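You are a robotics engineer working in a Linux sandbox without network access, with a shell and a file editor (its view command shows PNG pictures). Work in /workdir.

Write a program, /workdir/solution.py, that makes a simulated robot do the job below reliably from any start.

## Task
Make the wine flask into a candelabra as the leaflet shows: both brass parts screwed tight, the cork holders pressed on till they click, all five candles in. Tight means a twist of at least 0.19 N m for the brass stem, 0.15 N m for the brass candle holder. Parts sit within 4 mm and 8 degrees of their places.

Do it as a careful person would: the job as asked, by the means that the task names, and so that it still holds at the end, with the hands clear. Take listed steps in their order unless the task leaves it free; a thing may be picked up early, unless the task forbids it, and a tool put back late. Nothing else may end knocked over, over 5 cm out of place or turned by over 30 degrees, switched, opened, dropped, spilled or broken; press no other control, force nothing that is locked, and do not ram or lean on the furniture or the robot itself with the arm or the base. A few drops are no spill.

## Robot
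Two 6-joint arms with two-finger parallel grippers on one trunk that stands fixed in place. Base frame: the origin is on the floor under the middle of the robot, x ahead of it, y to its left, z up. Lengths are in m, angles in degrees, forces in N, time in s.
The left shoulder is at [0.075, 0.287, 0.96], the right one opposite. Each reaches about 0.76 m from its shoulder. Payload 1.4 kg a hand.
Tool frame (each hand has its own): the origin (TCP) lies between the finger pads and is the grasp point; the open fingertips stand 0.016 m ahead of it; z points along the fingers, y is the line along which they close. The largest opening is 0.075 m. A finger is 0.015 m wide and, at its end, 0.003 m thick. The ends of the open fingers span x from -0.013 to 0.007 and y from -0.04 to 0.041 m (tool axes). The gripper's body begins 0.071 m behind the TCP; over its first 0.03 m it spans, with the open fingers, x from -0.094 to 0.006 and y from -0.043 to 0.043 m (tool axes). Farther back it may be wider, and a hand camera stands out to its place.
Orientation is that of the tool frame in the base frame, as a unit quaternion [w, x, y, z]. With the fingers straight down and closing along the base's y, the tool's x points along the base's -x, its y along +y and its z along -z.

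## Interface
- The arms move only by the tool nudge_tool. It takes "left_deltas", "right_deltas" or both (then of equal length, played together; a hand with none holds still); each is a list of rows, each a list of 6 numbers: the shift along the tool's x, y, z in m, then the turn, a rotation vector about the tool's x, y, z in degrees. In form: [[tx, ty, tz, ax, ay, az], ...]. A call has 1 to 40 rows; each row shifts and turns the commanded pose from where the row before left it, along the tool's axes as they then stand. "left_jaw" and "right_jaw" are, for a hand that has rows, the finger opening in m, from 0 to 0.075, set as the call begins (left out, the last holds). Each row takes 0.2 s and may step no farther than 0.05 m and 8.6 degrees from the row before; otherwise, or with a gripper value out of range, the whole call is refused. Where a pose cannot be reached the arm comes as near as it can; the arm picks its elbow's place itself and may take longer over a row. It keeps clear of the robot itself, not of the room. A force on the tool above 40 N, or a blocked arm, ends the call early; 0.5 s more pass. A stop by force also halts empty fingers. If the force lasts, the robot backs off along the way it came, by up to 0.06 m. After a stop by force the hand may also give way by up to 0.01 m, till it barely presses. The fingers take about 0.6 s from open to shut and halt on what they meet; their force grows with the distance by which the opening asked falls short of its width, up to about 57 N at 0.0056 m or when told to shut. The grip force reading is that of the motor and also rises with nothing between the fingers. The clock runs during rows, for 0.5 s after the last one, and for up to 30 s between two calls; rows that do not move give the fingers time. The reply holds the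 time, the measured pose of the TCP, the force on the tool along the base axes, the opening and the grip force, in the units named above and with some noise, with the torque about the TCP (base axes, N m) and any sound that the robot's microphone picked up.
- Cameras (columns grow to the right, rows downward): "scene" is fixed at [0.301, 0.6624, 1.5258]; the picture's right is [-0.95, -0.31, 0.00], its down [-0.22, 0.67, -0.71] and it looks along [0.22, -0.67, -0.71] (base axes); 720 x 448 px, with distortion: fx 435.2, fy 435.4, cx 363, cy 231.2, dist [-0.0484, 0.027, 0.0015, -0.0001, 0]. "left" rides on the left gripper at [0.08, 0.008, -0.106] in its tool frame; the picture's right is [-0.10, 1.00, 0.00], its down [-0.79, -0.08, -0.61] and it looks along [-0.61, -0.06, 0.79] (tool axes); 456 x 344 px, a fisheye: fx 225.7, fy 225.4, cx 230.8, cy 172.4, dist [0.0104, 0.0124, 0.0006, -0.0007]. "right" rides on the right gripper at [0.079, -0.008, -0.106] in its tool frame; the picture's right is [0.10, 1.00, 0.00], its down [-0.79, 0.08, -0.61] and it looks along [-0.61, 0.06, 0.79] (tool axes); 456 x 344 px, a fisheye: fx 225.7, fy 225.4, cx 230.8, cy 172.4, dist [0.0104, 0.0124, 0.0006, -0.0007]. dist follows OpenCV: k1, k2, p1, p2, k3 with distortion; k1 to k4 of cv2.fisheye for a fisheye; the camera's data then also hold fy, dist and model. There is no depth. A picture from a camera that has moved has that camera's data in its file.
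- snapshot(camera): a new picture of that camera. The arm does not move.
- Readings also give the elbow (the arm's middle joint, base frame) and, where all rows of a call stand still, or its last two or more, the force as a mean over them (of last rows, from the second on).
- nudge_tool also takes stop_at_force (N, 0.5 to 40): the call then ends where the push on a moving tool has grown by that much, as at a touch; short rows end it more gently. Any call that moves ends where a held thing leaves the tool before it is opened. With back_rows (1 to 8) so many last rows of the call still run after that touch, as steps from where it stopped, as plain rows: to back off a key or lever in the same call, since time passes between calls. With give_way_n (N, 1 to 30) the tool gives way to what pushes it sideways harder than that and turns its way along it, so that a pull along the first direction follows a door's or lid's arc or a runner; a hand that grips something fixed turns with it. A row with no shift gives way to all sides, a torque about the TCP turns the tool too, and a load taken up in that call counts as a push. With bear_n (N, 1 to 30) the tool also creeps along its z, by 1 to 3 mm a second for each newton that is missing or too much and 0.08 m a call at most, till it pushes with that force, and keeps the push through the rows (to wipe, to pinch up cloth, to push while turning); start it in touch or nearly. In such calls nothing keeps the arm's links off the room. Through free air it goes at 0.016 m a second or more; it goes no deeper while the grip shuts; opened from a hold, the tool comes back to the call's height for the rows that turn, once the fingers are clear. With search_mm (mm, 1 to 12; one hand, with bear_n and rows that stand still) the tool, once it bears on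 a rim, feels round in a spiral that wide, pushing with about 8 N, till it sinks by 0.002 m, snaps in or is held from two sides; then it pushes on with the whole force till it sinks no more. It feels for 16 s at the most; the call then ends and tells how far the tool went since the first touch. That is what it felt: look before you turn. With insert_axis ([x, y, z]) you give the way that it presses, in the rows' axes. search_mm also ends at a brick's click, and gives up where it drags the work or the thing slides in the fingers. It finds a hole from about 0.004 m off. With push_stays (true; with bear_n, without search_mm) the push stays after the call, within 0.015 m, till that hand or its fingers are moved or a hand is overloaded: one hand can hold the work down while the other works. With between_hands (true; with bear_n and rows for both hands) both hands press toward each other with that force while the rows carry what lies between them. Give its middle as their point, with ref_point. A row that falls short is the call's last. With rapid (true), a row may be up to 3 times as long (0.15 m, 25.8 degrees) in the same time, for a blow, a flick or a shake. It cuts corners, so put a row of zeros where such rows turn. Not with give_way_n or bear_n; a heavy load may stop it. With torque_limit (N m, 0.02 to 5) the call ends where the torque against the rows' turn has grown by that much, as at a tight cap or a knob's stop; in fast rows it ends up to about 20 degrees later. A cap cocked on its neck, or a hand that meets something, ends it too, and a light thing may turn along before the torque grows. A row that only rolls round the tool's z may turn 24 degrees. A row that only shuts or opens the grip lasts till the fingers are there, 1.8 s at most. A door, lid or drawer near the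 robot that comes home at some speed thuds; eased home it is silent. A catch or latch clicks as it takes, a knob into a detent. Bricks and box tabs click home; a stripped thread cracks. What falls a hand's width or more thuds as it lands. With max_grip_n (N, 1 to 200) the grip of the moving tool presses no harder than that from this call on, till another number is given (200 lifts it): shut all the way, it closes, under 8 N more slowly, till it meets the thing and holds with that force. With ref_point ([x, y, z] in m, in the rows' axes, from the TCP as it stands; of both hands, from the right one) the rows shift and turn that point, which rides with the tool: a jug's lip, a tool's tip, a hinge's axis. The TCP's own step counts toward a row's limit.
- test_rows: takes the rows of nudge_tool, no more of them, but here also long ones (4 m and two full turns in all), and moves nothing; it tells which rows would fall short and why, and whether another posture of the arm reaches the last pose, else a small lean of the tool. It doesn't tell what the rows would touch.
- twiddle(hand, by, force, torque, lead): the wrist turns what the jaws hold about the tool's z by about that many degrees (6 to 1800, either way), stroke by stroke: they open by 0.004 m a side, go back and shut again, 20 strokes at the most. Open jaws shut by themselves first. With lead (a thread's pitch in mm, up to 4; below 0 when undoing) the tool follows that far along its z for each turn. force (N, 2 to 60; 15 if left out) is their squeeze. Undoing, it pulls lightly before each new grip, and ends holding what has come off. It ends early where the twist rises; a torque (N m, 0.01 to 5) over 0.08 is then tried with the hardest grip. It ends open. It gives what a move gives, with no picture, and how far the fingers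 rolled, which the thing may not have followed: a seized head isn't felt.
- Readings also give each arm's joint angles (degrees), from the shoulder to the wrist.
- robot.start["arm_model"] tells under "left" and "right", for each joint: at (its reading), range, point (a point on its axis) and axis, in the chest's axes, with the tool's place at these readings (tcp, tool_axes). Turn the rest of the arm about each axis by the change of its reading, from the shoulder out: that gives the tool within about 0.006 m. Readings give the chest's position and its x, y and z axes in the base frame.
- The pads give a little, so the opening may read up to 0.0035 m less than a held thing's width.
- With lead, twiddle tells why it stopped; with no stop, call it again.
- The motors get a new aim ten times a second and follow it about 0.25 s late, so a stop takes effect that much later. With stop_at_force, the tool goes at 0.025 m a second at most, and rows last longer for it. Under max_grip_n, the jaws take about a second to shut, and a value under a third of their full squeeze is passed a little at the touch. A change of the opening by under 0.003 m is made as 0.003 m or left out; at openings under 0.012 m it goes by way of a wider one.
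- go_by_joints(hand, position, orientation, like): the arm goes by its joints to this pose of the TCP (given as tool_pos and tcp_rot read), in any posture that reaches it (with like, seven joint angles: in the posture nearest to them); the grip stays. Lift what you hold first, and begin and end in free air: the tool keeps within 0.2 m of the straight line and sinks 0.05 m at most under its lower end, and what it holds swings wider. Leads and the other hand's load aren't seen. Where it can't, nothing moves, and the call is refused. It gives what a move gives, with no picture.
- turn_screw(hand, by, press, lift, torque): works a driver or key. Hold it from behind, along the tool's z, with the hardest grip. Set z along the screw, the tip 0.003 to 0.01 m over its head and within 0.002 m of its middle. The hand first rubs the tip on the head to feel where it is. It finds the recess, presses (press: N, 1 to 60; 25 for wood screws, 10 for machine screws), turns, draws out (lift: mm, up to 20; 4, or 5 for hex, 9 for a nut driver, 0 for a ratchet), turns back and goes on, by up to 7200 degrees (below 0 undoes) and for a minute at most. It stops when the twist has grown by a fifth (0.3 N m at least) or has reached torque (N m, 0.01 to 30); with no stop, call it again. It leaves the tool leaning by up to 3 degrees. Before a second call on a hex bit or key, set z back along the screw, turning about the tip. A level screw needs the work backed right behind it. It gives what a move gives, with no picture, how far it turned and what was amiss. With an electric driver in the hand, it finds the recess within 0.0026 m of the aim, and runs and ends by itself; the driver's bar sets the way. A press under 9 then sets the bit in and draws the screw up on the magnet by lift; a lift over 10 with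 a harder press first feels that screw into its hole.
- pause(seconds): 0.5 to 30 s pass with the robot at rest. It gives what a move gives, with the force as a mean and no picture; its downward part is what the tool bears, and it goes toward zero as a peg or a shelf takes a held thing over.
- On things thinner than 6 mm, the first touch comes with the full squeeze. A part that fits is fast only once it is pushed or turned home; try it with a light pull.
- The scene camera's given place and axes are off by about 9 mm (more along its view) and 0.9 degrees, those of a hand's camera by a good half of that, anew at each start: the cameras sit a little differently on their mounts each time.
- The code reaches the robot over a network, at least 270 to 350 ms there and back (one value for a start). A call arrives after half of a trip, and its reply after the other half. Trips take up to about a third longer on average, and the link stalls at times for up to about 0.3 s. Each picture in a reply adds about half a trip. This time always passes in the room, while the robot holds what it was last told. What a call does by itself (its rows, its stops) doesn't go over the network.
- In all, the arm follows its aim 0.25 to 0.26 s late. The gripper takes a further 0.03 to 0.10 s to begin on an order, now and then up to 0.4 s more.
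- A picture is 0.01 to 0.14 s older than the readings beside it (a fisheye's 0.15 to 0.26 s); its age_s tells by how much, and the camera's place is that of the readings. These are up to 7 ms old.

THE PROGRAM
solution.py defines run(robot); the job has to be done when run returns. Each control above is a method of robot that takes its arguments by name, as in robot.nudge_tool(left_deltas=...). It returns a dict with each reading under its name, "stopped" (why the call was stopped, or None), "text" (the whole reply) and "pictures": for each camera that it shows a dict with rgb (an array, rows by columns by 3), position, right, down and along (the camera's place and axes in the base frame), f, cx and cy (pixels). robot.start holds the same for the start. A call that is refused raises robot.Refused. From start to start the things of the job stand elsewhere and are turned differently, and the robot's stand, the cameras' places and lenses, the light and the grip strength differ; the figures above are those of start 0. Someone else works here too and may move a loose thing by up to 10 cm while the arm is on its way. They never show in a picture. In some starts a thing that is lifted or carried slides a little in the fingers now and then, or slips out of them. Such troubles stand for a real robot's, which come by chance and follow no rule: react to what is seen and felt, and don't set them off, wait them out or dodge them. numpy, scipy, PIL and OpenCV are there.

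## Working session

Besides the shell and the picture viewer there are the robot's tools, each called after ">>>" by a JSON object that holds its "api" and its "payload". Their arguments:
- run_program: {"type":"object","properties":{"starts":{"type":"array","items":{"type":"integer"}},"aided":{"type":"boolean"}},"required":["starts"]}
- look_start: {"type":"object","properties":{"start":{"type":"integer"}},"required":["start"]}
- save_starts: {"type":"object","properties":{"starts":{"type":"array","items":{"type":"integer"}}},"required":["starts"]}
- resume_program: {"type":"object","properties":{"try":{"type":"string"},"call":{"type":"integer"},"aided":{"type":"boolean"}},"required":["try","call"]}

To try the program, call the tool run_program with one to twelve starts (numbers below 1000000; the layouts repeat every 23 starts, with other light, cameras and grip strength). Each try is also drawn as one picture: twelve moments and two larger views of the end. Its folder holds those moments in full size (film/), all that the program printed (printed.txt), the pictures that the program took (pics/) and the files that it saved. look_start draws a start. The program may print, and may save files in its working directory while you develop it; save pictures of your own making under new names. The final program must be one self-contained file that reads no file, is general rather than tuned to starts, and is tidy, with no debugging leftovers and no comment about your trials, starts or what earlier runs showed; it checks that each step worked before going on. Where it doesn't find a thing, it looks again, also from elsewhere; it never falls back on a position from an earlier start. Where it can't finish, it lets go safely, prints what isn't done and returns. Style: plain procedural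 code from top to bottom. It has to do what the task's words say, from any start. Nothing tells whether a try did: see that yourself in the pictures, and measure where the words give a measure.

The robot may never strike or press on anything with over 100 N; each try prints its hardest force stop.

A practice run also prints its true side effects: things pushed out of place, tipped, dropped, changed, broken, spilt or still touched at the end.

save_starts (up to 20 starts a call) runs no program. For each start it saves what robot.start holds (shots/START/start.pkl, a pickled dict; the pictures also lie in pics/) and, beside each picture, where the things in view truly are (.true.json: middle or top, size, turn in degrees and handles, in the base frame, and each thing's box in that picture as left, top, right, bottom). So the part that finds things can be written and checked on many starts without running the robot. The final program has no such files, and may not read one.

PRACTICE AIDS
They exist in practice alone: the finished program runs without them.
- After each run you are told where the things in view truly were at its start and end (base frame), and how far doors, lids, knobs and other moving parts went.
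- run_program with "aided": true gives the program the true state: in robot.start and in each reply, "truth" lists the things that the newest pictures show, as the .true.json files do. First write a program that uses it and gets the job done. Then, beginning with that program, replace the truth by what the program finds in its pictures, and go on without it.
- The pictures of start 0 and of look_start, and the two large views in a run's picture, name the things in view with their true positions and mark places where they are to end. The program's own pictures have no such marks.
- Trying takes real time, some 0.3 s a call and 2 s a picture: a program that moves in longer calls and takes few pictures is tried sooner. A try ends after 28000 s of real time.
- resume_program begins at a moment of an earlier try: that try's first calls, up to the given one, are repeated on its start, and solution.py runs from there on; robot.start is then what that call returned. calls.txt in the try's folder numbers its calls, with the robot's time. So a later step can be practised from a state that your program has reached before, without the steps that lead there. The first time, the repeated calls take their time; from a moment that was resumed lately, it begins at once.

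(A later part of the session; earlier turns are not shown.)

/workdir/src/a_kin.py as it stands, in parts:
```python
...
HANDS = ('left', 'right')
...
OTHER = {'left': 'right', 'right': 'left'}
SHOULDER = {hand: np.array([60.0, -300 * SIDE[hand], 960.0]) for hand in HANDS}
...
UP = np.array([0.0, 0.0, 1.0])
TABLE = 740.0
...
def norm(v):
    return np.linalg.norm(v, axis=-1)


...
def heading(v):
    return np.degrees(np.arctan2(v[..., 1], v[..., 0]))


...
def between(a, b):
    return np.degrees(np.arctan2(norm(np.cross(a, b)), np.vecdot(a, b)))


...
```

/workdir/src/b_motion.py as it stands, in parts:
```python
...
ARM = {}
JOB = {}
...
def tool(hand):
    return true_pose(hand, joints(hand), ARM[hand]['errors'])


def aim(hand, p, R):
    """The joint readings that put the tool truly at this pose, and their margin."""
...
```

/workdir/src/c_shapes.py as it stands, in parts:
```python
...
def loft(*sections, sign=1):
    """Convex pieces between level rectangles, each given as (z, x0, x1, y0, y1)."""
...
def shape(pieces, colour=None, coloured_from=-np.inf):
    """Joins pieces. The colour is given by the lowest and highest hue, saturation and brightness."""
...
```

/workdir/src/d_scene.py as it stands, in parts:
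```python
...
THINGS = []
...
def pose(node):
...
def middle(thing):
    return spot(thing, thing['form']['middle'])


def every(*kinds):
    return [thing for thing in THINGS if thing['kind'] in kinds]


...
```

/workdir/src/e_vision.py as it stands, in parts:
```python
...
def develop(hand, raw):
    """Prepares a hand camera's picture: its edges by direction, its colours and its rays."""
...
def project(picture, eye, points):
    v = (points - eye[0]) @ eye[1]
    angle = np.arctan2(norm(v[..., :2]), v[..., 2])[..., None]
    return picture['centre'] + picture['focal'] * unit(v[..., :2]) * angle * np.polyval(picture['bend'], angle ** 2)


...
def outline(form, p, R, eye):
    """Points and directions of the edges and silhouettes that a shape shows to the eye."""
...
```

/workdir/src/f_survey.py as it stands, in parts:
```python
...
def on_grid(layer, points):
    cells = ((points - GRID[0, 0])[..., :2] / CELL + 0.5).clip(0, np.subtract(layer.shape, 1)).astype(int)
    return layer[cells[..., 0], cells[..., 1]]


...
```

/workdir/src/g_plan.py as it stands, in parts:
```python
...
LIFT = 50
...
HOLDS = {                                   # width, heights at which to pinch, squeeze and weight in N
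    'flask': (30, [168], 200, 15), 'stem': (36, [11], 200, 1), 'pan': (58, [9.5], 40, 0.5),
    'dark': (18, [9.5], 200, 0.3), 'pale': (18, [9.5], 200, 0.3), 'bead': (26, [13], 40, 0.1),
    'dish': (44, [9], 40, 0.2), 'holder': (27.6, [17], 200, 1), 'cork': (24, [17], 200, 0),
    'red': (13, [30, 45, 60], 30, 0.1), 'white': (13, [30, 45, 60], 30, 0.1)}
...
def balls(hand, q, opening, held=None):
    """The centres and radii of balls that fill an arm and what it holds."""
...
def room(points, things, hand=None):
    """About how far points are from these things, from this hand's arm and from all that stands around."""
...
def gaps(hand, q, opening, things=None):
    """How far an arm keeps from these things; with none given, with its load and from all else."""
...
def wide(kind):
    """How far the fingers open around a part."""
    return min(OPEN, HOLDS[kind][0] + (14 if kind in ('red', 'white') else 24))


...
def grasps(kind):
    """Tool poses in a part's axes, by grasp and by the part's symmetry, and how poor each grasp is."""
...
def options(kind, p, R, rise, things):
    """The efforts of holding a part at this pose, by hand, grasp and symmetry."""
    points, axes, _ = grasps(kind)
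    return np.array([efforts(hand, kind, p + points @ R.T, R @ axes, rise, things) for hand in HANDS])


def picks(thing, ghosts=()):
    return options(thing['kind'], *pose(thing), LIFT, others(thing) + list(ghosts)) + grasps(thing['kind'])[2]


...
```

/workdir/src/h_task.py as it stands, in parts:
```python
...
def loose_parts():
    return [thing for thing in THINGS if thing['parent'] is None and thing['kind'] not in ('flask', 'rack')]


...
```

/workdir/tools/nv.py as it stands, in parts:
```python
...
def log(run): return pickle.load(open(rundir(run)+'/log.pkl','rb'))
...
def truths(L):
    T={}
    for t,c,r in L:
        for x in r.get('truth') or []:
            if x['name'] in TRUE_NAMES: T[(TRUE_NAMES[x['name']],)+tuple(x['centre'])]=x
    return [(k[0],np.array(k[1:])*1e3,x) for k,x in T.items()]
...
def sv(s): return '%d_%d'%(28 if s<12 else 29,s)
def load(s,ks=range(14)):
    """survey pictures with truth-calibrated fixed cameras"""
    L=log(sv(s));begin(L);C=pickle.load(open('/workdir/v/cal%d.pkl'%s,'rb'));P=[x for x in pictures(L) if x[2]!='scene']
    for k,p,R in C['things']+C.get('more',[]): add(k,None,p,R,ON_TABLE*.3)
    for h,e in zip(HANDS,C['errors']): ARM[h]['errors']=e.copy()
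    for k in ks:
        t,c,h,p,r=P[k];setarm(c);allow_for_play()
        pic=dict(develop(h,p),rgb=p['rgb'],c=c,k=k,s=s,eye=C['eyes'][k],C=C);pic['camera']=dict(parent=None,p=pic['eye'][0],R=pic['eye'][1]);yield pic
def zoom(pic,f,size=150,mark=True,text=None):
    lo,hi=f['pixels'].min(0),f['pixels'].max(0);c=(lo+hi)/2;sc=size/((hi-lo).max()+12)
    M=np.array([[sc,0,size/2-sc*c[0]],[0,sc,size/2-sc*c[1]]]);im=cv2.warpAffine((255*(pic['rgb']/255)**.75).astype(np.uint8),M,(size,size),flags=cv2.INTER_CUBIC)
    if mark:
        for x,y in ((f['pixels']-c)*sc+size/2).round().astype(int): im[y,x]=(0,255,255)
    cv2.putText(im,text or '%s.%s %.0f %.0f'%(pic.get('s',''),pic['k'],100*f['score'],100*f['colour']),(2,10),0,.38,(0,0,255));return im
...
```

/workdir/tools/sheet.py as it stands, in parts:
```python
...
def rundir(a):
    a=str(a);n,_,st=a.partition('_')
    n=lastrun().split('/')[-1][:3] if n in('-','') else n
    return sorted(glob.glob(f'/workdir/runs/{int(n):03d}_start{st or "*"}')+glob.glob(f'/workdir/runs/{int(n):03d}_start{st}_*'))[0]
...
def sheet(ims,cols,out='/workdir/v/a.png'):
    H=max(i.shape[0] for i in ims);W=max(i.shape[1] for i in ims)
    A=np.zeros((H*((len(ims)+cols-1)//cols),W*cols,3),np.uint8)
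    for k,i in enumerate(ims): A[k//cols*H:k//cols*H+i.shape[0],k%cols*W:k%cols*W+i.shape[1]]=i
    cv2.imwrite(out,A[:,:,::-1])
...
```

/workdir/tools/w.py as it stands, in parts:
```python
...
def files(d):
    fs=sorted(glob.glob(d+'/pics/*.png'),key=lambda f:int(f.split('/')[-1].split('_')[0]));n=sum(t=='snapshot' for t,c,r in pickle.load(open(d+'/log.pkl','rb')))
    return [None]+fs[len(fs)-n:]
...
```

```bash
cd /workdir && cat src/e_vision.py src/f_survey.py
```

```text
# ---------------------------------------------------------------- matching shapes to pictures

def develop(hand, raw):
    """Prepares a hand camera's picture: its edges by direction, its colours and its rays."""
    rgb = np.asarray(raw['rgb'], np.float32)
    picture = dict(hand=hand, camera=ARM[hand]['camera'], focal=np.array([raw['f'], raw['fy']]),
                   centre=np.array([raw['cx'], raw['cy']]), bend=np.r_[1, raw['dist']][::-1])
    tone = cv2.GaussianBlur(130 * (rgb / 130) ** 1.9, (0, 0), 0.6) + 25
    tone = picture['tone'] = 2.5 * tone - 1.5 * tone.mean(2, keepdims=True)
    light = 32 * cv2.blur(tone, (5, 5)).mean(2, keepdims=True)
    dx, dy = (cv2.Scharr(tone, -1, *order) / light for order in ((1, 0), (0, 1)))
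    across = np.array([((c * dx + s * dy) ** 2).sum(2) for c, s, _ in level(np.arange(8) * 22.5).astype(np.float32)])
    picture['edges'] = across / (across + 3 * np.roll(across, 4, 0) + 0.05 ** 2)
    pixels = np.stack(np.meshgrid(np.arange(rgb.shape[1]), np.arange(rgb.shape[0])), -1)
    flat = (pixels - picture['centre']) / picture['focal']
    angles = np.linspace(0, 1.5, 200)
    angle = np.interp(norm(flat), angles * np.polyval(picture['bend'], angles ** 2), angles)[..., None]
    picture['rays'] = np.concatenate([unit(flat) * np.sin(angle), np.cos(angle)], -1)
    picture['framed'] = framed(picture, pixels)
    smooth = cv2.GaussianBlur(rgb, (0, 0), 0.8) + 1
    hsv = cv2.cvtColor(smooth, cv2.COLOR_RGB2HSV)
    green = cv2.inRange(hsv, (130, 0.15, 50), (175, 0.35, 256)) > 0
    if green.sum() > 2000:
        ARM[hand]['white'] = np.median(smooth[green], 0) / [0.78, 1, 0.89]
    hsv = cv2.cvtColor(smooth / np.float32(ARM[hand].get('white', 140)), cv2.COLOR_RGB2HSV)
    hsv[..., 0] = wrap(hsv[..., 0] - 120) + 120
    picture['hsv'] = hsv
    return picture


def coloured(picture, colour):
    return cv2.inRange(picture['hsv'], *np.array(colour, float)) > 0


def framed(picture, pixels):
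    size = picture['tone'].shape[1::-1]
    return ((pixels > 2) & (pixels < np.subtract(size, 3))).all(-1) & (norm(pixels - picture['centre']) < 245)


def project(picture, eye, points):
    v = (points - eye[0]) @ eye[1]
    angle = np.arctan2(norm(v[..., :2]), v[..., 2])[..., None]
    return picture['centre'] + picture['focal'] * unit(v[..., :2]) * angle * np.polyval(picture['bend'], angle ** 2)


def behind(form, p, R, eye, points):
    """Which points are hidden from the eye by a shape at this pose."""
    start, ray = (eye - p) @ R, (points - eye) @ R
    share = np.clip(ray @ (form['middle'] - start) / norm(ray) ** 2, 0, 1)
    near = norm(start + share[:, None] * ray - form['middle']) < norm(form['size']) / 2
    if near.any():
        rate = form['planes'][..., :3] @ ray[near].T + 1e-9
        cut = -(form['planes'] @ np.r_[start, 1])[..., None] / rate
        through = np.where(rate > 0, cut, 1).min(1).clip(0, 1) - np.where(rate < 0, cut, 0).max(1).clip(0, 1)
        near[near] = form['sign'] @ through.clip(0) * norm(ray[near]) > 0.7
    return near


def blockers(hand, *but):
    """All that can be in the way of a hand's camera; the other hand's fingers are taken a little stouter."""
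    things = others(*but) + [part for part in (ARM[hand]['fingers'], ARM[hand]['palm']) if part not in but]
    solids = [(thing['form'], *pose(thing)) for thing in things]
    return solids + [(form, *tool(OTHER[hand])) for form in (PALM, fingers(round(ARM[OTHER[hand]]['opening']), 2))]


def in_sight(picture, eye, points, solids):
    clear = framed(picture, project(picture, eye, points))
    for solid in solids:
        clear[clear] = ~behind(*solid, eye[0], points[clear])
    return clear


def outline(form, p, R, eye):
    """Points and directions of the edges and silhouettes that a shape shows to the eye."""
    local = (eye - p) @ R
    stride = max(1, round(norm(local - form['middle']) / 100 / STEP))
    x, r, z, slope = form['sides'][::stride].T
    cosine = (r + slope * (local[2] - z)) / np.hypot(local[0] - x, local[1])
    rows = [form['edges'][::stride]]
    for side in (-1, 1):
        out = level(np.degrees(np.arctan2(local[1], local[0] - x) + side * np.arccos(cosine.clip(-1, 1))))
        rows.append(np.c_[r[:, None] * out + np.c_[x, 0 * x, z], slope[:, None] * out + UP][abs(cosine) < 1])
    rows = np.concatenate(rows)
    rows = rows[~behind(form, np.zeros(3), np.eye(3), local, rows[:, :3])]
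    return p + rows[:, :3] @ R.T, rows[:, 3:] @ R.T


def nearest_edges(picture, pixels, normals, reach):
    """How far along each normal the picture has an edge, and how clear that edge is."""
    steps = np.arange(-reach - 1, reach + 1.1, 0.5)
    sideways = np.array([-1, 0, 1])[:, None, None, None] * (normals[:, None, ::-1] * [1, -1])
    places = (pixels[:, None] + steps[:, None] * normals[:, None] + sideways).astype(np.float32)
    profile = np.mean([cv2.remap(picture['tone'], at, None, cv2.INTER_CUBIC, borderMode=cv2.BORDER_REPLICATE)
                       for at in places], 0)
    slope = norm(profile[:, 2:] - profile[:, :-2]) / profile.mean((1, 2))[:, None]
    before, here, after = slope[:, :-2], slope[:, 1:-1], slope[:, 2:]
    peak = here * ((here >= before) & (here > after))
    offset = steps[2:-2] + 0.25 * (after - before) / np.maximum(2 * here - before - after, 1e-6) * (peak > 0)
    best = np.arange(len(pixels)), (np.sqrt(peak) * np.exp(-(offset / reach) ** 2)).argmax(1)
    return offset[best], peak[best] ** 2 / (peak[best] ** 2 + 0.04 ** 2)


def leverage(normals):
    """Weights by which the few points at the ends of a long outline count as much as its sides."""
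    weights = (normals @ np.linalg.inv(normals.T @ normals / len(normals) + 0.05 * np.eye(2)) * normals).sum(1)
    return weights / weights.sum()


def vote(picture, form, pixels, normals, core, motion):
    """The mix of these motions at which the outline meets most edges and the core most of its colour."""
    mean = motion.mean(0)
    by_shift = mean @ np.linalg.inv(mean.T @ mean + 0.1 * np.eye(2))
    warp = np.matvec((np.eye(len(mean)) - by_shift @ mean.T) @ (motion - mean), normals)
    _, sizes, modes = np.linalg.svd(warp / np.sqrt(len(warp)), full_matrices=False)
    reach = np.minimum(3 * norm(mean.T) + 1, 45).astype(int)
    shifts = np.mgrid[-reach[0]:reach[0] + 1, -reach[1]:reach[1] + 1].reshape(2, -1).T
    last = np.subtract(picture['tone'].shape[1::-1], 1)
    base = -0.008 * norm(shifts @ by_shift.T) ** 2
    if len(core):
        x, y = (core.round().astype(int) + shifts[:, None]).clip(0, last).T
        base += 0.5 * coloured(picture, form['colour'])[y, x].mean(0)
    some = slice(None, None, len(pixels) // 200 + 1)
    way = (heading(normals[some]) / 22.5).round().astype(int)[:, None] % 8
    steps, results = min(int(1.3 * sizes[0]), 6), []
    for amount in np.arange(-steps, steps + 1) * 2.5 / max(steps, 2):
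        x, y = ((pixels + amount * modes[0] @ motion)[some].round().astype(int) + shifts[:, None]).clip(0, last).T
        votes = leverage(normals[some]) @ picture['edges'][way, y, x] + base - 0.008 * amount ** 2
        results.append((votes.max(), amount, by_shift @ shifts[votes.argmax()] + amount * modes[0]))
    return max(results)[2]


def fitting_error(form, R, ray, focal):
    """What blur, shadows and gleams may add to a fit's shift, turn and stoutness."""
    grain = norm(ray) / focal
    shift = (0.15 * grain) ** 2 * np.eye(3) + np.outer(ray, ray) * (0.4 * grain / form['size'].max()) ** 2
    turned = (55 * grain) ** 2 / (norm(form['size']) ** 2 - form['size'] ** 2)
    return block_diag(shift, R * turned @ R.T, 0.25 ** 2)


def match(picture, form, p, R, spread, solids, focus=None):
    """Fits a shape to the picture, from a pose that may be off by spread (shift and turn at its focus)."""
    eye = pose(picture['camera'])
    pivot = form['middle'] if focus is None else (focus - p) @ R
    centre = p + R @ pivot
    error = fitting_error(form, R, centre - eye[0], picture['focal'][0])
    spread = np.pad(spread, (0, 1)) + error
    change = np.zeros(7)
    for reach in (0, 4, 3, 2, 1.5, 1.5):
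        axes = turn(change[3:6]) @ R
        origin = centre + change[:3] - axes @ pivot
        points, directions = outline(form, origin, axes, eye[0])
        clear = in_sight(picture, eye, points, solids)
        shown = clear.mean()
        if focus is not None:
            clear &= norm(points - focus) < 60
        if clear.sum() < 10:
            return dict(score=0, colour=0, shown=0, surprise=0, merit=0)
        points, directions = points[clear], directions[clear]
        pixels = project(picture, eye, points)
        by_shift = (project(picture, eye, points[:, None] + 0.1 * np.eye(3)) - pixels[:, None]) / 0.1
        by_turn = np.radians(np.cross((points - centre - change[:3])[..., None], by_shift, axis=1))
        motion = np.concatenate([by_shift, by_turn], 1)
        normals = unit(np.vecmat(directions, by_shift))[:, ::-1] * [1, -1]
        core = origin + form['core'] @ axes.T
        core = project(picture, eye, core[in_sight(picture, eye, core, solids)])
        if not reach:
            unit_changes = np.linalg.cholesky(spread[:6, :6])
            change[:6] = unit_changes @ vote(picture, form, pixels, normals, core, unit_changes.T @ motion)
            continue
        outward = np.sign(((pixels - project(picture, eye, centre + change[:3])) * normals).sum(1))
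        J = np.c_[np.matvec(motion, normals), outward]
        pixels = pixels + change[6].clip(-1, 1) * outward[:, None] * normals
        offset, clarity = nearest_edges(picture, pixels, normals, reach)
        weights = clarity / (1 + (offset / (0.4 * reach)) ** 2) / (0.6 ** 2 + len(J) / 400)
        weight, pull = J.T * weights @ J, J.T * weights @ (offset + J @ change)
        change = spread @ np.linalg.solve(np.eye(7) + weight @ spread, pull)
    x, y = pixels.round().astype(int).T
    aligned = picture['edges'][(heading(normals) / 22.5).round().astype(int) % 8, y, x]
    x, y = core.round().astype(int).T
    score = leverage(normals) @ (np.sqrt(clarity * aligned) * np.exp(-offset ** 2))
    surprise = change @ np.linalg.solve(spread, change)
    return dict(p=origin, R=axes, weight=weight, pull=pull, error=error, pixels=pixels, shown=shown, change=change,
                score=score, surprise=surprise, merit=score - 0.004 * surprise, tints=picture['hsv'][y, x],
                colour=coloured(picture, form['colour'])[y, x].mean() if len(core) else 1)


def track(picture, thing, focus=None, least=0.5, upset=None, of=None):
    """Looks for a thing where it is expected and learns from a good fit. If it fits poorly there,
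    it may have been upset by that much, itself or with the thing that it is part of."""
    centre = middle(thing) if focus is None else focus
    J = sensitivity(thing, centre) - sensitivity(picture['camera'], centre)
    spread, solids = J @ JOB['spread'] @ J.T, blockers(picture['hand'], thing)
    fit = dict(match(picture, thing['form'], *pose(thing), spread, solids, focus), upset=False)
    if upset is not None and fit['merit'] < (0.72 if focus is None else least):
        own = J[:, (of or thing)['at']]
        other = match(picture, thing['form'], *pose(thing), spread + own * np.square(upset) @ own.T, solids, focus)
        if other['merit'] > fit['merit'] + 0.08:
            fit = dict(other, upset=True)
    fit['good'] = fit['score'] > least + 0.05 * fit['upset'] and fit['surprise'] < 30
    fit['good'] &= thing['parent'] is not None or focus is not None or (fit['colour'] > 0.3 and fit['shown'] > 0.4)
    if fit['good']:
        if fit['upset']:
            loosen(of or thing, upset)
        doubt = max(1, 9 - 10 * fit['score']) * max(1, fit['surprise'] / 6)
        learn(np.pad(J, ((0, 1), (0, 0))), fit['weight'] / doubt, fit['pull'] / doubt, fit['error'] * doubt)
    note(picture, thing, fit)
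    return fit


def photograph(hand):
    allow_for_play()
    return develop(hand, JOB['robot'].snapshot(camera=hand)['pictures'][hand])


# ---------------------------------------------------------------- finding the things on the table

KIT = dict(flask=1, rack=1, pan=1, bead=1, stem=1, pale=1, dark=1, dish=5, holder=1, cork=4, red=4, white=1)
NAMES = dict(flask='flask', rack='candle rack', pan='copper pan', bead='bead', stem='brass stem', pale='pale arm',
             dark='dark arm', dish='drip dish', holder='brass holder', cork='cork holder', red='red candle',
             white='white candle')
TWINS = {('cork', 'holder'): ([0.01, 1, 0], 1.03), ('dark', 'pale'): ([0, 0, 1], 0.66)}
TABLE_GREEN = (125, 0.14, 0.4), (178, 0.36, 9)
TABLE_LILAC = (235, 0.14, 0.4), (285, 0.4, 9)
PAPER = (-60, 0, 0.4), (300, 0.13, 9)
CELL = 5
GRID = np.stack(np.mgrid[100:950:CELL, -660:650:CELL, TABLE:TABLE + 1], -1)[:, :, 0]


def ground(picture, height=0.0):
    """Where each pixel's ray comes down to this height over the table."""
    eye, axes = pose(picture['camera'])
    rays = picture['rays'] @ axes.T
    return eye + rays * (TABLE + height - eye[2]) / np.minimum(rays[..., 2:], -0.01)


def bare(picture):
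    return (coloured(picture, TABLE_GREEN) | coloured(picture, TABLE_LILAC)) & picture['framed']


def on_grid(layer, points):
    cells = ((points - GRID[0, 0])[..., :2] / CELL + 0.5).clip(0, np.subtract(layer.shape, 1)).astype(int)
    return layer[cells[..., 0], cells[..., 1]]


def depth_in(region):
    return CELL * cv2.distanceTransform(np.uint8(region), cv2.DIST_L2, 5).clip(0, 200)


def chart(picture):
    """Maps the table: how far each cell is from its edge, from anything on it and from the leaflet."""
    eye = pose(picture['camera'])
    layers = np.uint8(np.dstack([bare(picture), coloured(picture, PAPER)]))
    layers = cv2.remap(layers, project(picture, eye, GRID).astype(np.float32), None, cv2.INTER_NEAREST)
    layers *= norm(GRID - eye[0])[..., None] < 2 * (eye[0][2] - TABLE)
    JOB['bare'] = JOB.get('bare', False) | (cv2.morphologyEx(layers[..., 0], cv2.MORPH_OPEN, np.ones((4, 4))) > 0)
    paper = cv2.morphologyEx(layers[..., 1], cv2.MORPH_CLOSE, np.ones((3, 3)))
    JOB['paper'] = JOB.get('paper', False) | (cv2.morphologyEx(paper, cv2.MORPH_OPEN, np.ones((4, 4))) > 0)
    table = np.zeros_like(paper)
    wide = np.argwhere(cv2.morphologyEx(np.uint8(JOB['bare']), cv2.MORPH_OPEN, np.ones((15, 15))))
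    if len(wide):
        cv2.fillConvexPoly(table, cv2.convexHull(np.int32(wide[:, ::-1])), 1)
    _, labels, stats, _ = cv2.connectedComponentsWithStats(np.uint8(JOB['paper'] & ~JOB['bare']))
    leaflet = (labels > 0) & (stats[labels, cv2.CC_STAT_AREA] > 400) & (GRID[..., 0] > 450)
    clutter = cv2.morphologyEx(table * ~JOB['bare'] * (abs(GRID[..., 1] + 100) > 450), cv2.MORPH_OPEN, np.ones((12, 12)))
    JOB.update(inside=depth_in(np.pad(table[1:-1, 1:-1], 1)), free=depth_in(JOB['bare']),
               leaflet=depth_in(~leaflet), clutter=depth_in(clutter == 0))


def unexplained(picture):
    """The pixels that look at the table and show no known thing."""
    points = ground(picture)[::2, ::2]
    clear = on_grid(JOB['inside'], points) > 10
    clear[clear] = in_sight(picture, pose(picture['camera']), points[clear], blockers(picture['hand']))
    return cv2.erode(cv2.resize(np.uint8(clear), picture['tone'].shape[1::-1]), np.ones((3, 3))) > 0


def settle(kind, centre, R):
    """The nearest pose in which a part with its middle over this point rests on the table."""
    form = SHAPES[kind]
    if abs(R[2, 2]) > 0.7:
        R = turn_onto(R[:, 2], np.sign(R[2, 2]) * UP) @ R
    elif kind in ('dark', 'pale'):
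        R = turn_onto(R[:, 1], np.sign(R[2, 1]) * UP) @ R
    else:
        R = spin(2, heading(R[:, 2])) @ spin(1, 90)
    return np.r_[centre[:2], TABLE + abs(R[2]) @ form['size'] / 2] - R @ form['middle'], R


def resting(kind, points, fallen):
    """The poses in which a part may rest so as to cover these points."""
    form = SHAPES[kind]
    lengthwise = heading(np.linalg.eigh(np.cov(points[:, :2].T))[1][:, 1])
    ways = [spin(2, lengthwise)]
    if kind in ('red', 'white'):
        ways += list(spin(2, lengthwise + np.array([0, 180])) @ spin(1, 90))
    elif kind == 'stem' or (fallen and kind in ('bead', 'holder', 'cork')):
        ways += list(spin(2, np.arange(0, 360, 20)) @ spin(1, 90))
    elif fallen and kind in ('dark', 'pale'):
        ways += list(ways[0] @ spin(0, [-90, 90]))
    if fallen and kind in ('pan', 'dish', 'holder', 'cork', 'dark', 'pale'):
        ways.append(ways[0] @ spin(0, 180))
    return [settle(kind, points.mean(0) + R @ (form['middle'] - form['core'].mean(0)), R) for R in ways]


def candidates(picture, kind, clear):
    """Fits of one kind of part to the patches of its colour that the table surrounds."""
    form, solids, eye = SHAPES[kind], blockers(picture['hand']), pose(picture['camera'])[0]
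    alike = coloured(picture, form['colour'])
    patches = cv2.morphologyEx(np.uint8(alike & clear), cv2.MORPH_OPEN, np.ones((2, 2)))
    count, labels = cv2.connectedComponents(cv2.morphologyEx(patches, cv2.MORPH_CLOSE, np.ones((4, 4))))
    places = ground(picture, 125 if kind == 'flask' else 0.6 * form['size'].min())
    spread = np.diag((ON_TABLE * (12 + form['size'].max() / 25)) ** 2 + np.array([0, 0, 8, 2, 2, 0]) ** 2)
    for label in range(1, count):
        points = places[labels == label]
        extent = norm(np.ptp(points, axis=0)) / form['size'].max()
        if len(points) < 25 or not 0.4 < extent < 3.5 or norm(points.mean(0) - eye) > min(560, 3 * (eye[2] - TABLE)):
            continue
        fits = [match(picture, form, p, R, spread, solids) for p, R in resting(kind, points, kind in JOB['fallen'])]
        fit = dict(max(fits, key=lambda fit: (fit['score'] + 0.2 * fit['colour']) * (fit['shown'] > 0.7)), kind=kind)
        note(picture, None, fit)
        if fit['shown'] > 0.7 and fit['score'] > 0.58 and fit['colour'] > 0.5:
            hull = cv2.fillConvexPoly(np.zeros_like(patches), cv2.convexHull(np.int32(fit['pixels'])), 1)
            ring = cv2.dilate(hull, np.ones((13, 13))) > cv2.dilate(hull, np.ones((7, 7)))
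            if bare(picture)[ring].mean() > 0.35 + (alike & ~hull.astype(bool))[ring].mean():
                yield fit


def confirm(thing, fit):
    """Keeps count of how well a thing was seen, and tells parts of one shape apart by their tint."""
    thing['belief'] = min(thing['belief'] + fit['score'], 2 + fit['score'])
    for kinds, (weights, limit) in TWINS.items():
        if thing['kind'] in kinds and len(fit['tints']) > 30:
            thing['tints'].append(np.median(fit['tints'] @ weights))
            thing['kind'] = kinds[int(np.mean(thing['tints']) > limit)]
            thing['form'] = SHAPES[thing['kind']]


def discover(picture):
    """Adds the parts that the picture shows and that aren't known yet: first those that hide others."""
    eye = pose(picture['camera'])[0]
    small = ['stem', 'pan', 'bead', 'holder', 'cork', 'dish', *JOB['fallen'] & {'red', 'white'}]
    for kinds in (['flask'], ['rack', 'pale', 'dark'], small):
        clear = unexplained(picture)
        fits = [fit for kind in kinds for fit in candidates(picture, kind, clear)]
        for fit in sorted(fits, key=lambda fit: 0.01 * fit['surprise'] - fit['score'] - 0.3 * fit['colour']):
            kind, form = fit['kind'], SHAPES[fit['kind']]
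            ray = fit['p'] + fit['R'] @ form['middle'] - eye
            p, R = settle(kind, eye, fit['R'])
            p[:2] += ray[:2] * (p + R @ form['middle'] - eye)[2] / ray[2]
            if clearance(p + form['core'] @ R.T, THINGS).min() < 1:
                continue
            thing = add(kind, None, p, R, ON_TABLE * 5)
            J = sensitivity(picture['camera'], p) * (ON_TABLE > 0.1)[:, None]
            J[:, thing['at']] += np.eye(6)
            JOB['spread'][thing['at']] = J @ JOB['spread']
            JOB['spread'][:, thing['at']] = JOB['spread'] @ J.T
            for x in SLOTS if kind == 'rack' else ():
                add('red', thing, [x, 0, 5], np.eye(3), [0.5, 0.5, 0.3, 1, 1, 0])
            fit = track(picture, thing)
            if fit['good']:
                confirm(thing, fit)
            else:
                forget(thing)


def find_again(picture, thing):
    """Looks all over the picture for the flask or the rack, which take their parts along when they are moved."""
    riders = [other for other in THINGS if rides_on(other, thing)]
    THINGS[:] = others(*riders)
    fits = list(candidates(picture, thing['kind'], unexplained(picture)))
    THINGS.extend(riders)
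    for fit in fits:
        if 8 < norm(fit['p'] - thing['p']) < 130:
            turned = wrap(heading(fit['R'][:, 0]) - heading(thing['R'][:, 0]), 180) * (thing['kind'] == 'rack')
            place(thing, None, np.r_[fit['p'][:2], TABLE], spin(2, turned) @ thing['R'], 8 * ON_TABLE)
            say('FOUND AGAIN', thing['kind'], thing['p'])
            track(picture, thing)


def take_bearings(picture, *but):
    """Tracks what rests on the table, which tells where the camera truly is. Returns the things with their fits."""
    eye = pose(picture['camera'])[0]
    near = [thing for kind in KIT for thing in every(kind)
            if thing['parent'] is None and thing not in but and norm(thing['p'] - eye) < 560]
    return [(thing, track(picture, thing, least=0.55)) for thing in near]


def study(picture):
    """Takes in all that a picture of the table shows."""
    hand = picture['hand']
    if not ARM[hand]['held']:
        track(picture, ARM[hand]['fingers'], least=0.45)
    for thing, fit in take_bearings(picture):
        if fit['good']:
            confirm(thing, fit)
        elif fit['shown'] > 0.5 and thing['kind'] in ('flask', 'rack') and mounted('flask'):
            find_again(picture, thing)
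        elif fit['shown'] > 0.8 and fit['score'] < 0.45:
            thing['belief'] -= 1.2 - fit['colour']
            if thing['belief'] < 0:
                forget(thing)
    chart(picture)
    discover(picture)
    for rack in every('rack'):
        candles = [thing for thing in THINGS if thing['parent'] is rack]
        if len(candles) == len(SLOTS):
            tell_white(picture, candles)
    eye = pose(picture['camera'])
    seen = norm(GRID - eye[0]) < min(520, 2.5 * (eye[0][2] - TABLE))
    seen[seen] = in_sight(picture, eye, GRID[seen], blockers(hand))
    JOB['unseen'] *= np.where(depth_in(seen) > 20, 0.2, 1)


def tell_white(picture, candles):
    """The white candle is the one that has shown the least red."""
    eye, red = pose(picture['camera']), coloured(picture, SHAPES['red']['colour'])
    for candle in candles:
        points = np.linspace(spot(candle, 25 * UP), spot(candle, 70 * UP), 10)
        points = points[in_sight(picture, eye, points, blockers(picture['hand'], candle))]
        x, y = project(picture, eye, points).round().astype(int).T
        candle['tints'] += list(red[y, x] - 0.5)
    white = min(candles, key=lambda candle: sum(candle['tints']))
    for candle in candles:
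        candle['kind'] = 'white' if candle is white else 'red'
        candle['form'] = SHAPES[candle['kind']]
```

```bash
cd /workdir && cat tools/nv.py; cat py; cat > tools/d1.py <<'E'
import sys
sys.argv=['x',sys.argv[1],'v']
exec(open('/workdir/tools/dry.py').read())
for t in THINGS: print(t['kind'],middle(t).round(),pose(t)[1][:,2].round(2),t['mounted'], picks(t).min() if t['kind'] in HOLDS else '')
print([tool(h)[0] for h in HANDS])
E
./py tools/d1.py "[14]" 2>&1 | tail -50
```

```text
import sys,pickle,glob,time,numpy as np,cv2,types,copy
sys.path.insert(0,'/workdir/tools')
from sheet import sheet,rundir
np.set_printoptions(precision=2,suppress=True,linewidth=200)
NOTES=[]
def note(picture,thing,fit): NOTES.append((picture,thing,dict(fit,kind=thing['kind']) if thing else fit))
def say(*a): print(*a)
def tag(*a): pass
def keep(): pass
for f in sorted(glob.glob('/workdir/src/[a-y]_*.py')): exec(compile(open(f).read(),f,'exec'))
def log(run): return pickle.load(open(rundir(run)+'/log.pkl','rb'))
def pictures(L): return [(t,c,cam,p,r) for t,c,r in L[1:] for cam,p in r.get('pictures',{}).items()]
def setarm(c):
    for h in HANDS:
        a=c['arm'][h]
        if 'read' in ARM[h] and abs(ARM[h]['read']-a['read']).max()>0.02: ARM[h]['moved']=True
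        ARM[h].update(joints=a.get('joints',a['read']-BACKLASH*np.tanh(1.6*(a['command']-a['read'])/FRICTION)).copy(),read=a['read'].copy(),command=a['command'].copy(),opening=float(a['opening']))
def begin(L):
    THINGS.clear();JOB.clear();NOTES.clear()
    for h in HANDS: ARM[h]=dict(errors=np.zeros(29),friction=FRICTION.copy(),bias=np.zeros(6),load=0*UP,held=None)
    take_readings(L[0][2])
    for h in HANDS: ARM[h]['command']=ARM[h]['read'].copy()
    begin_scene(L[0][2]['pictures'])
def draw(rgb,fits,sc=2,crop=None,g=0.8):
    im=cv2.resize((255*(rgb/255)**g).astype(np.uint8),None,fx=sc,fy=sc,interpolation=cv2.INTER_CUBIC)
    for f in fits:
        if 'pixels' not in f: continue
        col=(0,0,255) if f.get('good') else (255,0,0) if 'good' in f else (255,255,0)
        u=(f['pixels']+.5)*sc-.5
        for x,y in u.round().astype(int): im[y,x]=col
        x,y=u.mean(0).astype(int);cv2.putText(im,'%s %.0f %.0f'%(f['kind'],100*f['score'],100*f['colour']),(int(x)-30,int(u[:,1].min())-3),0,.4,col)
    return im if crop is None else im[int(crop[1]*sc):int(crop[3]*sc),int(crop[0]*sc):int(crop[2]*sc)]
TRUE_NAMES={'copper drip pan':'pan','wooden bead':'bead','dark arm':'dark','pale arm':'pale','tin drip dish':'dish','red candle':'red','white candle':'white','brass stem':'stem','brass candle holder':'holder','cork candle holder':'cork'}
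def truths(L):
    T={}
    for t,c,r in L:
        for x in r.get('truth') or []:
            if x['name'] in TRUE_NAMES: T[(TRUE_NAMES[x['name']],)+tuple(x['centre'])]=x
    return [(k[0],np.array(k[1:])*1e3,x) for k,x in T.items()]
def replay(run,order=None):
    L=log(run);begin(L);P=[x for x in pictures(L) if x[2]!='scene'];out=[]
    for k in order or [4,3,0,1,2,5,6,11,10,7,8,9,12,13]:
        t,c,h,p,r=P[k];setarm(c);allow_for_play();pic=develop(h,p);pic['rgb']=p['rgb'];pic['c']=c;study(pic);pic['eye']=pose(pic['camera']);out.append(pic)
    return L,out
from scipy.spatial import cKDTree
def shape_jac(fit,eye,forms,d):
    """d(normal offset)/d(theta) from pairs of perturbed forms"""
    cols=[];X=fit['points'];Jt=fit['J'][:,:3]
    P0,D0=outline(forms[0],fit['p'],fit['R'],eye);D=unit(D0[cKDTree(P0).query(X)[1]])
    for pair in forms[1:]:
        v=[]
        for f in pair:
            P,Dn=outline(f,fit['p'],fit['R'],eye);Dn=unit(Dn);dd,i=cKDTree(np.c_[P,6*Dn]).query(np.c_[X,6*D]);e=P[i]-X;t=unit(Dn[i]+D);e-=t*(e*t).sum(1)[:,None]
            v.append(np.where(norm(e)<3*d,(e*Jt).sum(1),0))
        cols.append((v[0]-v[1])/(2*d))
    return np.array(cols).T
def variants(f,th,d): return [f(th)]+[(f(th+d*e),f(th-d*e)) for e in np.eye(len(th))]
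def sv(s): return '%d_%d'%(28 if s<12 else 29,s)
def load(s,ks=range(14)):
    """survey pictures with truth-calibrated fixed cameras"""
    L=log(sv(s));begin(L);C=pickle.load(open('/workdir/v/cal%d.pkl'%s,'rb'));P=[x for x in pictures(L) if x[2]!='scene']
    for k,p,R in C['things']+C.get('more',[]): add(k,None,p,R,ON_TABLE*.3)
    for h,e in zip(HANDS,C['errors']): ARM[h]['errors']=e.copy()
    for k in ks:
        t,c,h,p,r=P[k];setarm(c);allow_for_play()
        pic=dict(develop(h,p),rgb=p['rgb'],c=c,k=k,s=s,eye=C['eyes'][k],C=C);pic['camera']=dict(parent=None,p=pic['eye'][0],R=pic['eye'][1]);yield pic
def zoom(pic,f,size=150,mark=True,text=None):
    lo,hi=f['pixels'].min(0),f['pixels'].max(0);c=(lo+hi)/2;sc=size/((hi-lo).max()+12)
    M=np.array([[sc,0,size/2-sc*c[0]],[0,sc,size/2-sc*c[1]]]);im=cv2.warpAffine((255*(pic['rgb']/255)**.75).astype(np.uint8),M,(size,size),flags=cv2.INTER_CUBIC)
    if mark:
        for x,y in ((f['pixels']-c)*sc+size/2).round().astype(int): im[y,x]=(0,255,255)
    cv2.putText(im,text or '%s.%s %.0f %.0f'%(pic.get('s',''),pic['k'],100*f['score'],100*f['colour']),(2,10),0,.38,(0,0,255));return im
import zlib
def state(run,call):
    K=pickle.load(open(rundir(run)+'/kept.pkl','rb'));call=max(k for k in K if k<=call);a,j,t=pickle.loads(zlib.decompress(K[call]))
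    ARM.update(a);JOB.clear();JOB.update(j);THINGS[:]=t
    for t in THINGS: t['form']=SHAPES[t['kind']]
    return call
def chartpic():
    im=np.dstack([JOB['leaflet']==0,JOB['bare'],JOB['clutter']==0]).astype(np.uint8)*150+np.uint8(JOB['inside']>0)[...,None]*60
    im[clearance(GRID+10*UP,THINGS)<3]=255
    return cv2.resize(im[::-1,::-1],None,fx=1.3,fy=1.3)
#!/bin/bash
rm -f /workdir/v/a.png; PYTHONPATH=$PYTHONPATH:/workdir/tools:/workdir OPENBLAS_NUM_THREADS=1 python3 "$@"
2 site [400. -10. 740.] from [ 510. -108.  740.]
3 shift pale 9.13 12
3 fetch pale left [462.  49. 753.] pitch 30.00
3 put pale [565. 385. 740.]
6 shift dish 9.67 12
6 fetch dish left [320. -33. 744.] pitch 35.00
6 put dish [470. 280. 740.]
6 fetch flask right [ 510. -108.  841.] pitch 25.00
6 put flask [400. -10. 740.]
6 STEP lay out the parts
11 STEP put the brass stem on
12 TROUBLE the brass stem cannot be got at
13 TROUBLE the brass stem cannot be got at
14 TROUBLE the brass stem cannot be got at
15 TROUBLE the brass stem cannot be got at
17 TROUBLE the brass stem cannot be got at
18 TROUBLE the brass stem cannot be got at
19 TROUBLE the brass stem cannot be got at
14 FAIL put the brass stem on cpu 19 robot 276 ['[400. -10. 740.] from [ 510. -108.  740.]'] shifts pale dish {'TROUBLE the brass stem cannot be got at'} angle 25 0 watch [] slow 0
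pale [565. 385. 753.] [0. 0. 1.] False 1.6669633607707115
cork [ 335. -129.  754.] [ 0. -0.  1.] False 2.086702600121206
bead [ 327. -204.  752.] [ 0. -0.  1.] False 2.3197130069021483
dish [415. 220. 744.] [0. 0. 1.] False 1.9334637621445518
dish [424. 339. 745.] [0. 0. 1.] False 1.865823979442152
dish [502. 176. 744.] [-0.  0.  1.] False 1.8165664759927662
dish [470. 280. 745.] [ 0. -0.  1.] False 1.7482301207267923
dish [423. 112. 744.] [-0.  0.  1.] False 2.2333018096473416
dark [582. 209. 753.] [ 0. -0.  1.] False 9.001411911959014
stem [641.   1. 758.] [ 0.92  0.4  -0.  ] False inf
pan [628. -92. 745.] [ 0. -0.  1.] False 1.9986411261436259
flask [400. -10. 841.] [0. 0. 1.] True 1.8650634220653026
cork [ 413. -284.  754.] [ 0. -0.  1.] False 1.300202725226206
cork [ 529. -205.  754.] [ 0. -0.  1.] False 1.4400759790692734
cork [ 365. -457.  754.] [ 0. -0.  1.] False 1.7448021336499042
rack [ 533. -337.  751.] [ 0. -0.  1.] False 
white [ 540. -408.  787.] [ 0. -0.  1.] False 1.481642838763664
red [ 537. -373.  787.] [ 0. -0.  1.] False 1.3995016235403754
red [ 533. -337.  787.] [ 0. -0.  1.] False 1.3377302305884984
red [ 530. -301.  787.] [ 0. -0.  1.] False 1.2995676288903786
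red [ 527. -265.  787.] [ 0. -0.  1.] False 1.3028192432066572
holder [ 681. -244.  754.] [-0. -0.  1.] False 2.4651320428261374
[array([ 249.99,  399.99, 1030.  ]), array([ 249.98, -399.99, 1030.  ])]
```

```bash
cd /workdir && cat > tools/d2.py <<'E'
from nv import *
for s in range(23):
    a,j,t=pickle.load(open('/workdir/v/scene%d.pkl'%s,'rb'));ARM.update(a);JOB.clear();JOB.update(j);THINGS[:]=t
    JOB['surveyed']=True
    for h in HANDS: ARM[h]['joints']=ARM[h]['read']
    out=[]
    for t in loose_parts():
        c=picks(t).min()
        if c>6: 
            free=(options(t['kind'],*pose(t),LIFT,[])+grasps(t['kind'])[2]).min()
            out.append('%s %s h%.0f %.1f free %.1f leaf %.0f'%(t['kind'],middle(t)[:2].round(),heading(pose(t)[1][:,2 if t['kind']=='stem' else 0]),c,free,on_grid(JOB['leaflet'],middle(t))))
    print(s,every('flask')[0]['p'][:2].round(),out)
E
./py tools/d2.py; tail -n +15 v/dry.txt
```

```text
0 [ 575. -153.] ['dark [687. 229.] h74 9.3 free 9.2 leaf 120', 'cork [ 738. -121.] h143 inf free inf leaf 57']
1 [410.  -3.] []
2 [517. -46.] ['dark [613. 255.] h88 9.1 free 9.0 leaf 70', 'dish [617.  -5.] h156 inf free 2.4 leaf 95', 'cork [ 774. -326.] h-172 inf free inf leaf 346']
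3 [455. -55.] []
4 [423. -95.] []
5 [ 416. -155.] ['stem [229. 245.] h-105 inf free inf leaf 330']
6 [ 511. -102.] ['dark [669. 178.] h85 9.1 free 9.1 leaf 105', 'pan [669. -17.] h157 inf free inf leaf 107']
7 [421. -99.] []
8 [510.  -0.] ['pan [632.  25.] h141 inf free 2.3 leaf 136']
9 [517. -97.] ['pale [675. 130.] h85 9.7 free 9.7 leaf 25', 'dark [607. 227.] h87 9.0 free 9.0 leaf 85']
10 [413. -94.] ['stem [ 607. -162.] h152 inf free 4.0 leaf 112']
11 [ 470. -101.] ['dish [585. -96.] h140 inf free 2.0 leaf 81']
12 [468. -51.] ['cork [570. -70.] h118 7.9 free 1.5 leaf 133']
13 [459. -61.] ['dark [622. 113.] h72 9.2 free 9.1 leaf 110', 'stem [337. -29.] h25 7.7 free 4.5 leaf 410']
14 [ 510. -108.] ['dark [582. 209.] h83 9.0 free 8.9 leaf 169', 'stem [641.   1.] h24 inf free inf leaf 94', 'pan [628. -92.] h145 inf free 2.0 leaf 109', 'cork [ 529. -205.] h171 inf free 1.2 leaf 256']
15 [ 455. -159.] ['stem [ 635. -127.] h44 inf free inf leaf 48']
16 [467. -58.] []
17 [ 468. -156.] ['dark [603. 278.] h93 9.0 free 9.0 leaf 100']
18 [ 514. -149.] ['dark [628. 218.] h92 9.0 free 9.0 leaf 98']
14 FAIL put the brass stem on cpu 19 robot 264 ['[400. -10. 740.] from [ 510. -108.  740.]'] shifts pale dish {'TROUBLE the brass stem cannot be got at'} angle 24 0 watch [] slow 0
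15 FAIL put the brass stem on cpu 31 robot 372 ['[400. -20. 740.] from [ 455. -159.  740.]'] shifts bead cork cork cork dish {'TROUBLE the brass stem cannot be got at'} angle 59 0 watch [] slow 0
16 FAIL put the brass stem on cpu 33 robot 1282 ['[410. -20. 740.] from [467. -58. 740.]'] shifts cork bead {'TROUBLE no brass stem was found'} angle 11 0 watch [] slow 0
17 done cpu 47 robot 1237 ['[400. -20. 740.] from [ 468. -156.  740.]'] shifts dish pan dark {'TROUBLE no clear way for the right arm'} angle 30 max bring 8 watch [5.0, 5.0, 6.0] slow 3Traceback (most recent call last):
  File "/workdir/tools/d2.py", line 3, in <module>
    a,j,t=pickle.load(open('/workdir/v/scene%d.pkl'%s,'rb'));ARM.update(a);JOB.clear();JOB.update(j);THINGS[:]=t
                      ~~~~^^^^^^^^^^^^^^^^^^^^^^^^^^^^^^^^^
FileNotFoundError: [Errno 2] No such file or directory: '/workdir/v/scene19.pkl'
```

```bash
cd /workdir && cat > tools/d3.py <<'E'
from nv import *
for s,k,xy in [(0,'cork',(738,-121)),(2,'cork',(774,-326)),(5,'stem',(229,245)),(6,'pan',(669,-17)),(14,'stem',(641,1)),(15,'stem',(635,-127))]:
    a,j,t=pickle.load(open('/workdir/v/scene%d.pkl'%s,'rb'));ARM.update(a);JOB.clear();JOB.update(j);THINGS[:]=t
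    JOB['surveyed']=True
    t=min(every(k),key=lambda t:norm(middle(t)[:2]-xy));p0,R0=pose(t);pts,axes,_=grasps(k);p=p0+pts@R0.T;R=R0@axes
    ok=abs(R[...,2,1])<.12;p,R=p[ok],R[ok]
    for h in HANDS:
        m=np.min([aim(h,p+z*UP,R)[1] for z in(4,50)],0);i=m>4
        print(s,k,h,'margin',m.max().round(1),i.sum(),end=' ')
        if i.any():
            res=[]
            for z in (4,50):
                q=aim(h,p[i]+z*UP,R[i])[0];g=gaps(h,q,wide(k),[]);res.append(g)
            b=np.min(res,0).argmax();z=(4,50)[np.array(res)[:,b].argmin()];q=aim(h,p[i][b]+z*UP,R[i][b])[0]
            c,r=balls(h,q,wide(k));c,r=c[5:],r[5:];f=room(c,[])-r;n=f.argmin()
            print('gap',np.min(res,0).max().round(1),'pitch',between(R[i][b][:,2],-UP).round(),'ball',n,c[n].round(),r[n],'leaf',on_grid(JOB['leaflet'],c[n]-(c[n][2]-TABLE)*np.array([.3,0,0])),'clutter',on_grid(JOB['clutter'],c[n]),'z',z)
        else: print()
E
./py tools/d3.py
```

```text
0 cork left margin -41.3 0 
0 cork right margin 40.3 79 gap -7.8 pitch 55.0 ball 21 [ 584. -157.  763.] 31.0 leaf 225.0 clutter 620.0 z 4
2 cork left margin -179.2 0 
2 cork right margin 34.1 59 gap -21.6 pitch 60.0 ball 21 [ 617. -320.  749.] 31.0 leaf 357.72095 clutter 693.78296 z 4
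5 stem left margin 39.2 35 gap 2.2 pitch 20.0 ball 63 [202. 307. 868.] 10.109352517985611 leaf 405.82947 clutter 191.90697 z 50
5 stem right margin 62.7 12 gap -21.9 pitch 30.0 ball 21 [199. 136. 831.] 31.0 leaf 396.969 clutter 340.59692 z 4
6 pan left margin 43.7 90 gap -1.5 pitch 50.0 ball 21 [524.  46. 770.] 31.0 leaf 260.9845 clutter 450.0 z 4
6 pan right margin 47.6 103 gap -1.5 pitch 50.0 ball 21 [528. -87. 770.] 31.0 leaf 255.9845 clutter 580.0 z 4
14 stem left margin -43.9 0 
14 stem right margin -57.3 0 
15 stem left margin -176.1 0 
15 stem right margin -19.1 0 
```

```bash
cd /workdir && cat > tools/d4.py <<'E'
from nv import *
for s in range(23):
    T=truths(log(sv(s)));seen=[]
    for k,p,x in T:
        d=min(norm((p-SHOULDER[h])[:2]) for h in HANDS)
        if d>590 or p[0]<240 or k=='stem': seen.append('%s %s d%.0f%s'%(k,p[:2].round(),d,' h%.0f'%x.get('turn',x.get('yaw',0)) if k=='stem' else ''))
    print(s,sum(k=='cork' for k,_,_ in T),seen)
print(x)
E
./py tools/d4.py
```

```text
0 0 ['dark [676. 232.] d620', 'stem [ 401. -230.] d348 h-12']
1 0 ['dish [225. 193.] d197', 'dish [232. 108.] d258', 'stem [300.  65.] d336 h109']
2 0 ['dish [616. -11.] d627', 'stem [455. 345.] d398 h83', 'holder [ 653. -136.] d615']
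3 0 ['pan [627. 110.] d598', 'stem [ 337. -231.] d285 h70']
4 0 ['stem [ 551. -201.] d501 h54']
5 0 ['stem [223. 245.] d172 h-105']
6 0 ['pan [672. -15.] d675', 'dark [672. 178.] d624', 'stem [398. -99.] d393 h52', 'holder [ 634. -571.] d635']
7 2 ['dish [235.  25.] d326', 'stem [431.  35.] d456 h114', 'cork [ 672. -318.] d612', 'cork [ 226. -124.] d242']
8 0 ['pan [637.  25.] d639', 'stem [396. -20.] d437 h-48']
9 0 ['pale [673. 126.] d637', 'white [ 623. -493.] d595', 'stem [453. 217.] d402 h-33']
10 0 ['stem [ 608. -170.] d563 h151']
11 1 ['stem [ 342. -180.] d306 h144']
12 3 ['dish [631. -62.] d619', 'stem [388.  96.] d386 h21']
13 4 ['bead [ 650. -108.] d620', 'stem [343. -22.] d397 h26']
14 0 ['pan [632. -83.] d612', 'stem [645.  11.] d652 h25', 'holder [ 688. -233.] d632']
15 1 ['stem [ 645. -113.] d614 h45']
16 0 ['stem [ 643. -158.] d600 h-121']
17 0 ['pan [602. -51.] d596', 'stem [ 293. -130.] d288 h106']
18 0 ['pan [650.  15.] d655', 'stem [419.  59.] d432 h-166']
19 1 ['red [ 641. -172.] d595', 'stem [ 430. -170.] d392 h153']
20 0 ['dish [621.  62.] d609', 'stem [265.  11.] d354 h-172']
21 1 ['stem [321. 351.] d266 h-139', 'pan [ 666. -136.] d628']
22 2 ['dish [227. -45.] d305', 'dish [236. 188.] d209', 'stem [333. 217.] d285 h170', 'holder [ 225. -206.] d190', 'cork [ 666. -306.] d606']
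{'name': 'cork candle holder', 'centre': [0.666, -0.306, 0.754], 'size': [0.024, 0.024, 0.028], 'yaw': -146.0, 'tilt': 0, 'foot_top_z': [0.74, 0.768]}
```

View /workdir/start0/pics/000_scene.png

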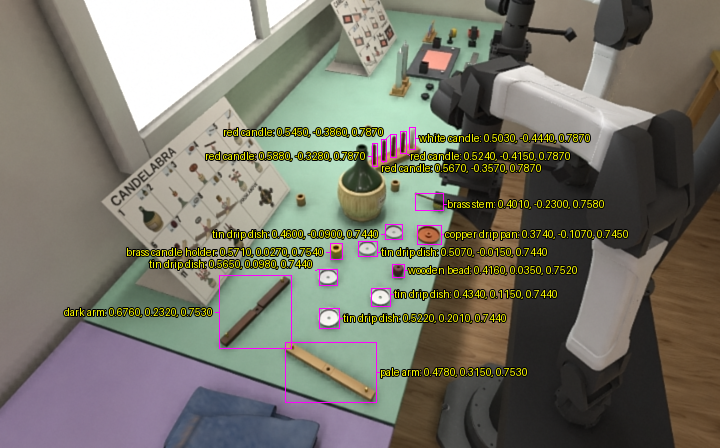

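```bash
cd /workdir && cat > tools/d5.py <<'E'
from nv import *
from w import files
def at(run,k):
    L=log(run);t,c,r=[x for x in L if x[0]=='snapshot' and x[1]['pic']==k][0]
    begin_like(L,c)
    h=list(r['pictures'])[0];rgb=cv2.imread(files(rundir(run))[k])[...,::-1]
    return dict(develop(h,dict(r['pictures'][h],rgb=rgb)),rgb=rgb)
def begin_like(L,c):
    things,cams=pickle.loads(c['things'])
    for h in HANDS:
        a=c['arm'][h];ARM[h]=dict(a,opening=float(a['opening']),held=None,camera=dict(parent=h,p=cams[h][0],R=cams[h][1]))
ims=[]
for run,k in eval(sys.argv[1]):
    pic=at(run,k);o=OTHER[pic['hand']];eye=pose(pic['camera']);p,R=pose(ARM[o]['camera'])
    form=shape(loft((-23,-21,21,-21,21),(0,-21,21,-21,21)))
    px=project(pic,eye,outline(form,p,R,eye[0])[0])
    ims.append(zoom(dict(pic,k=k),dict(pixels=np.r_[px,[px.min(0)-8,px.max(0)+8]]),300,text='%s %d'%(run,k)))
sheet(ims,6)
E
./py tools/d5.py "[('36_22',15),('36_22',37),('36_22',60),('36_22',90),('36_3',15),('36_3',33),('36_3',61),('36_4',15),('36_5',15),('36_5',33),('36_14',15),('36_15',15)]"
```

```text
(no output)
```

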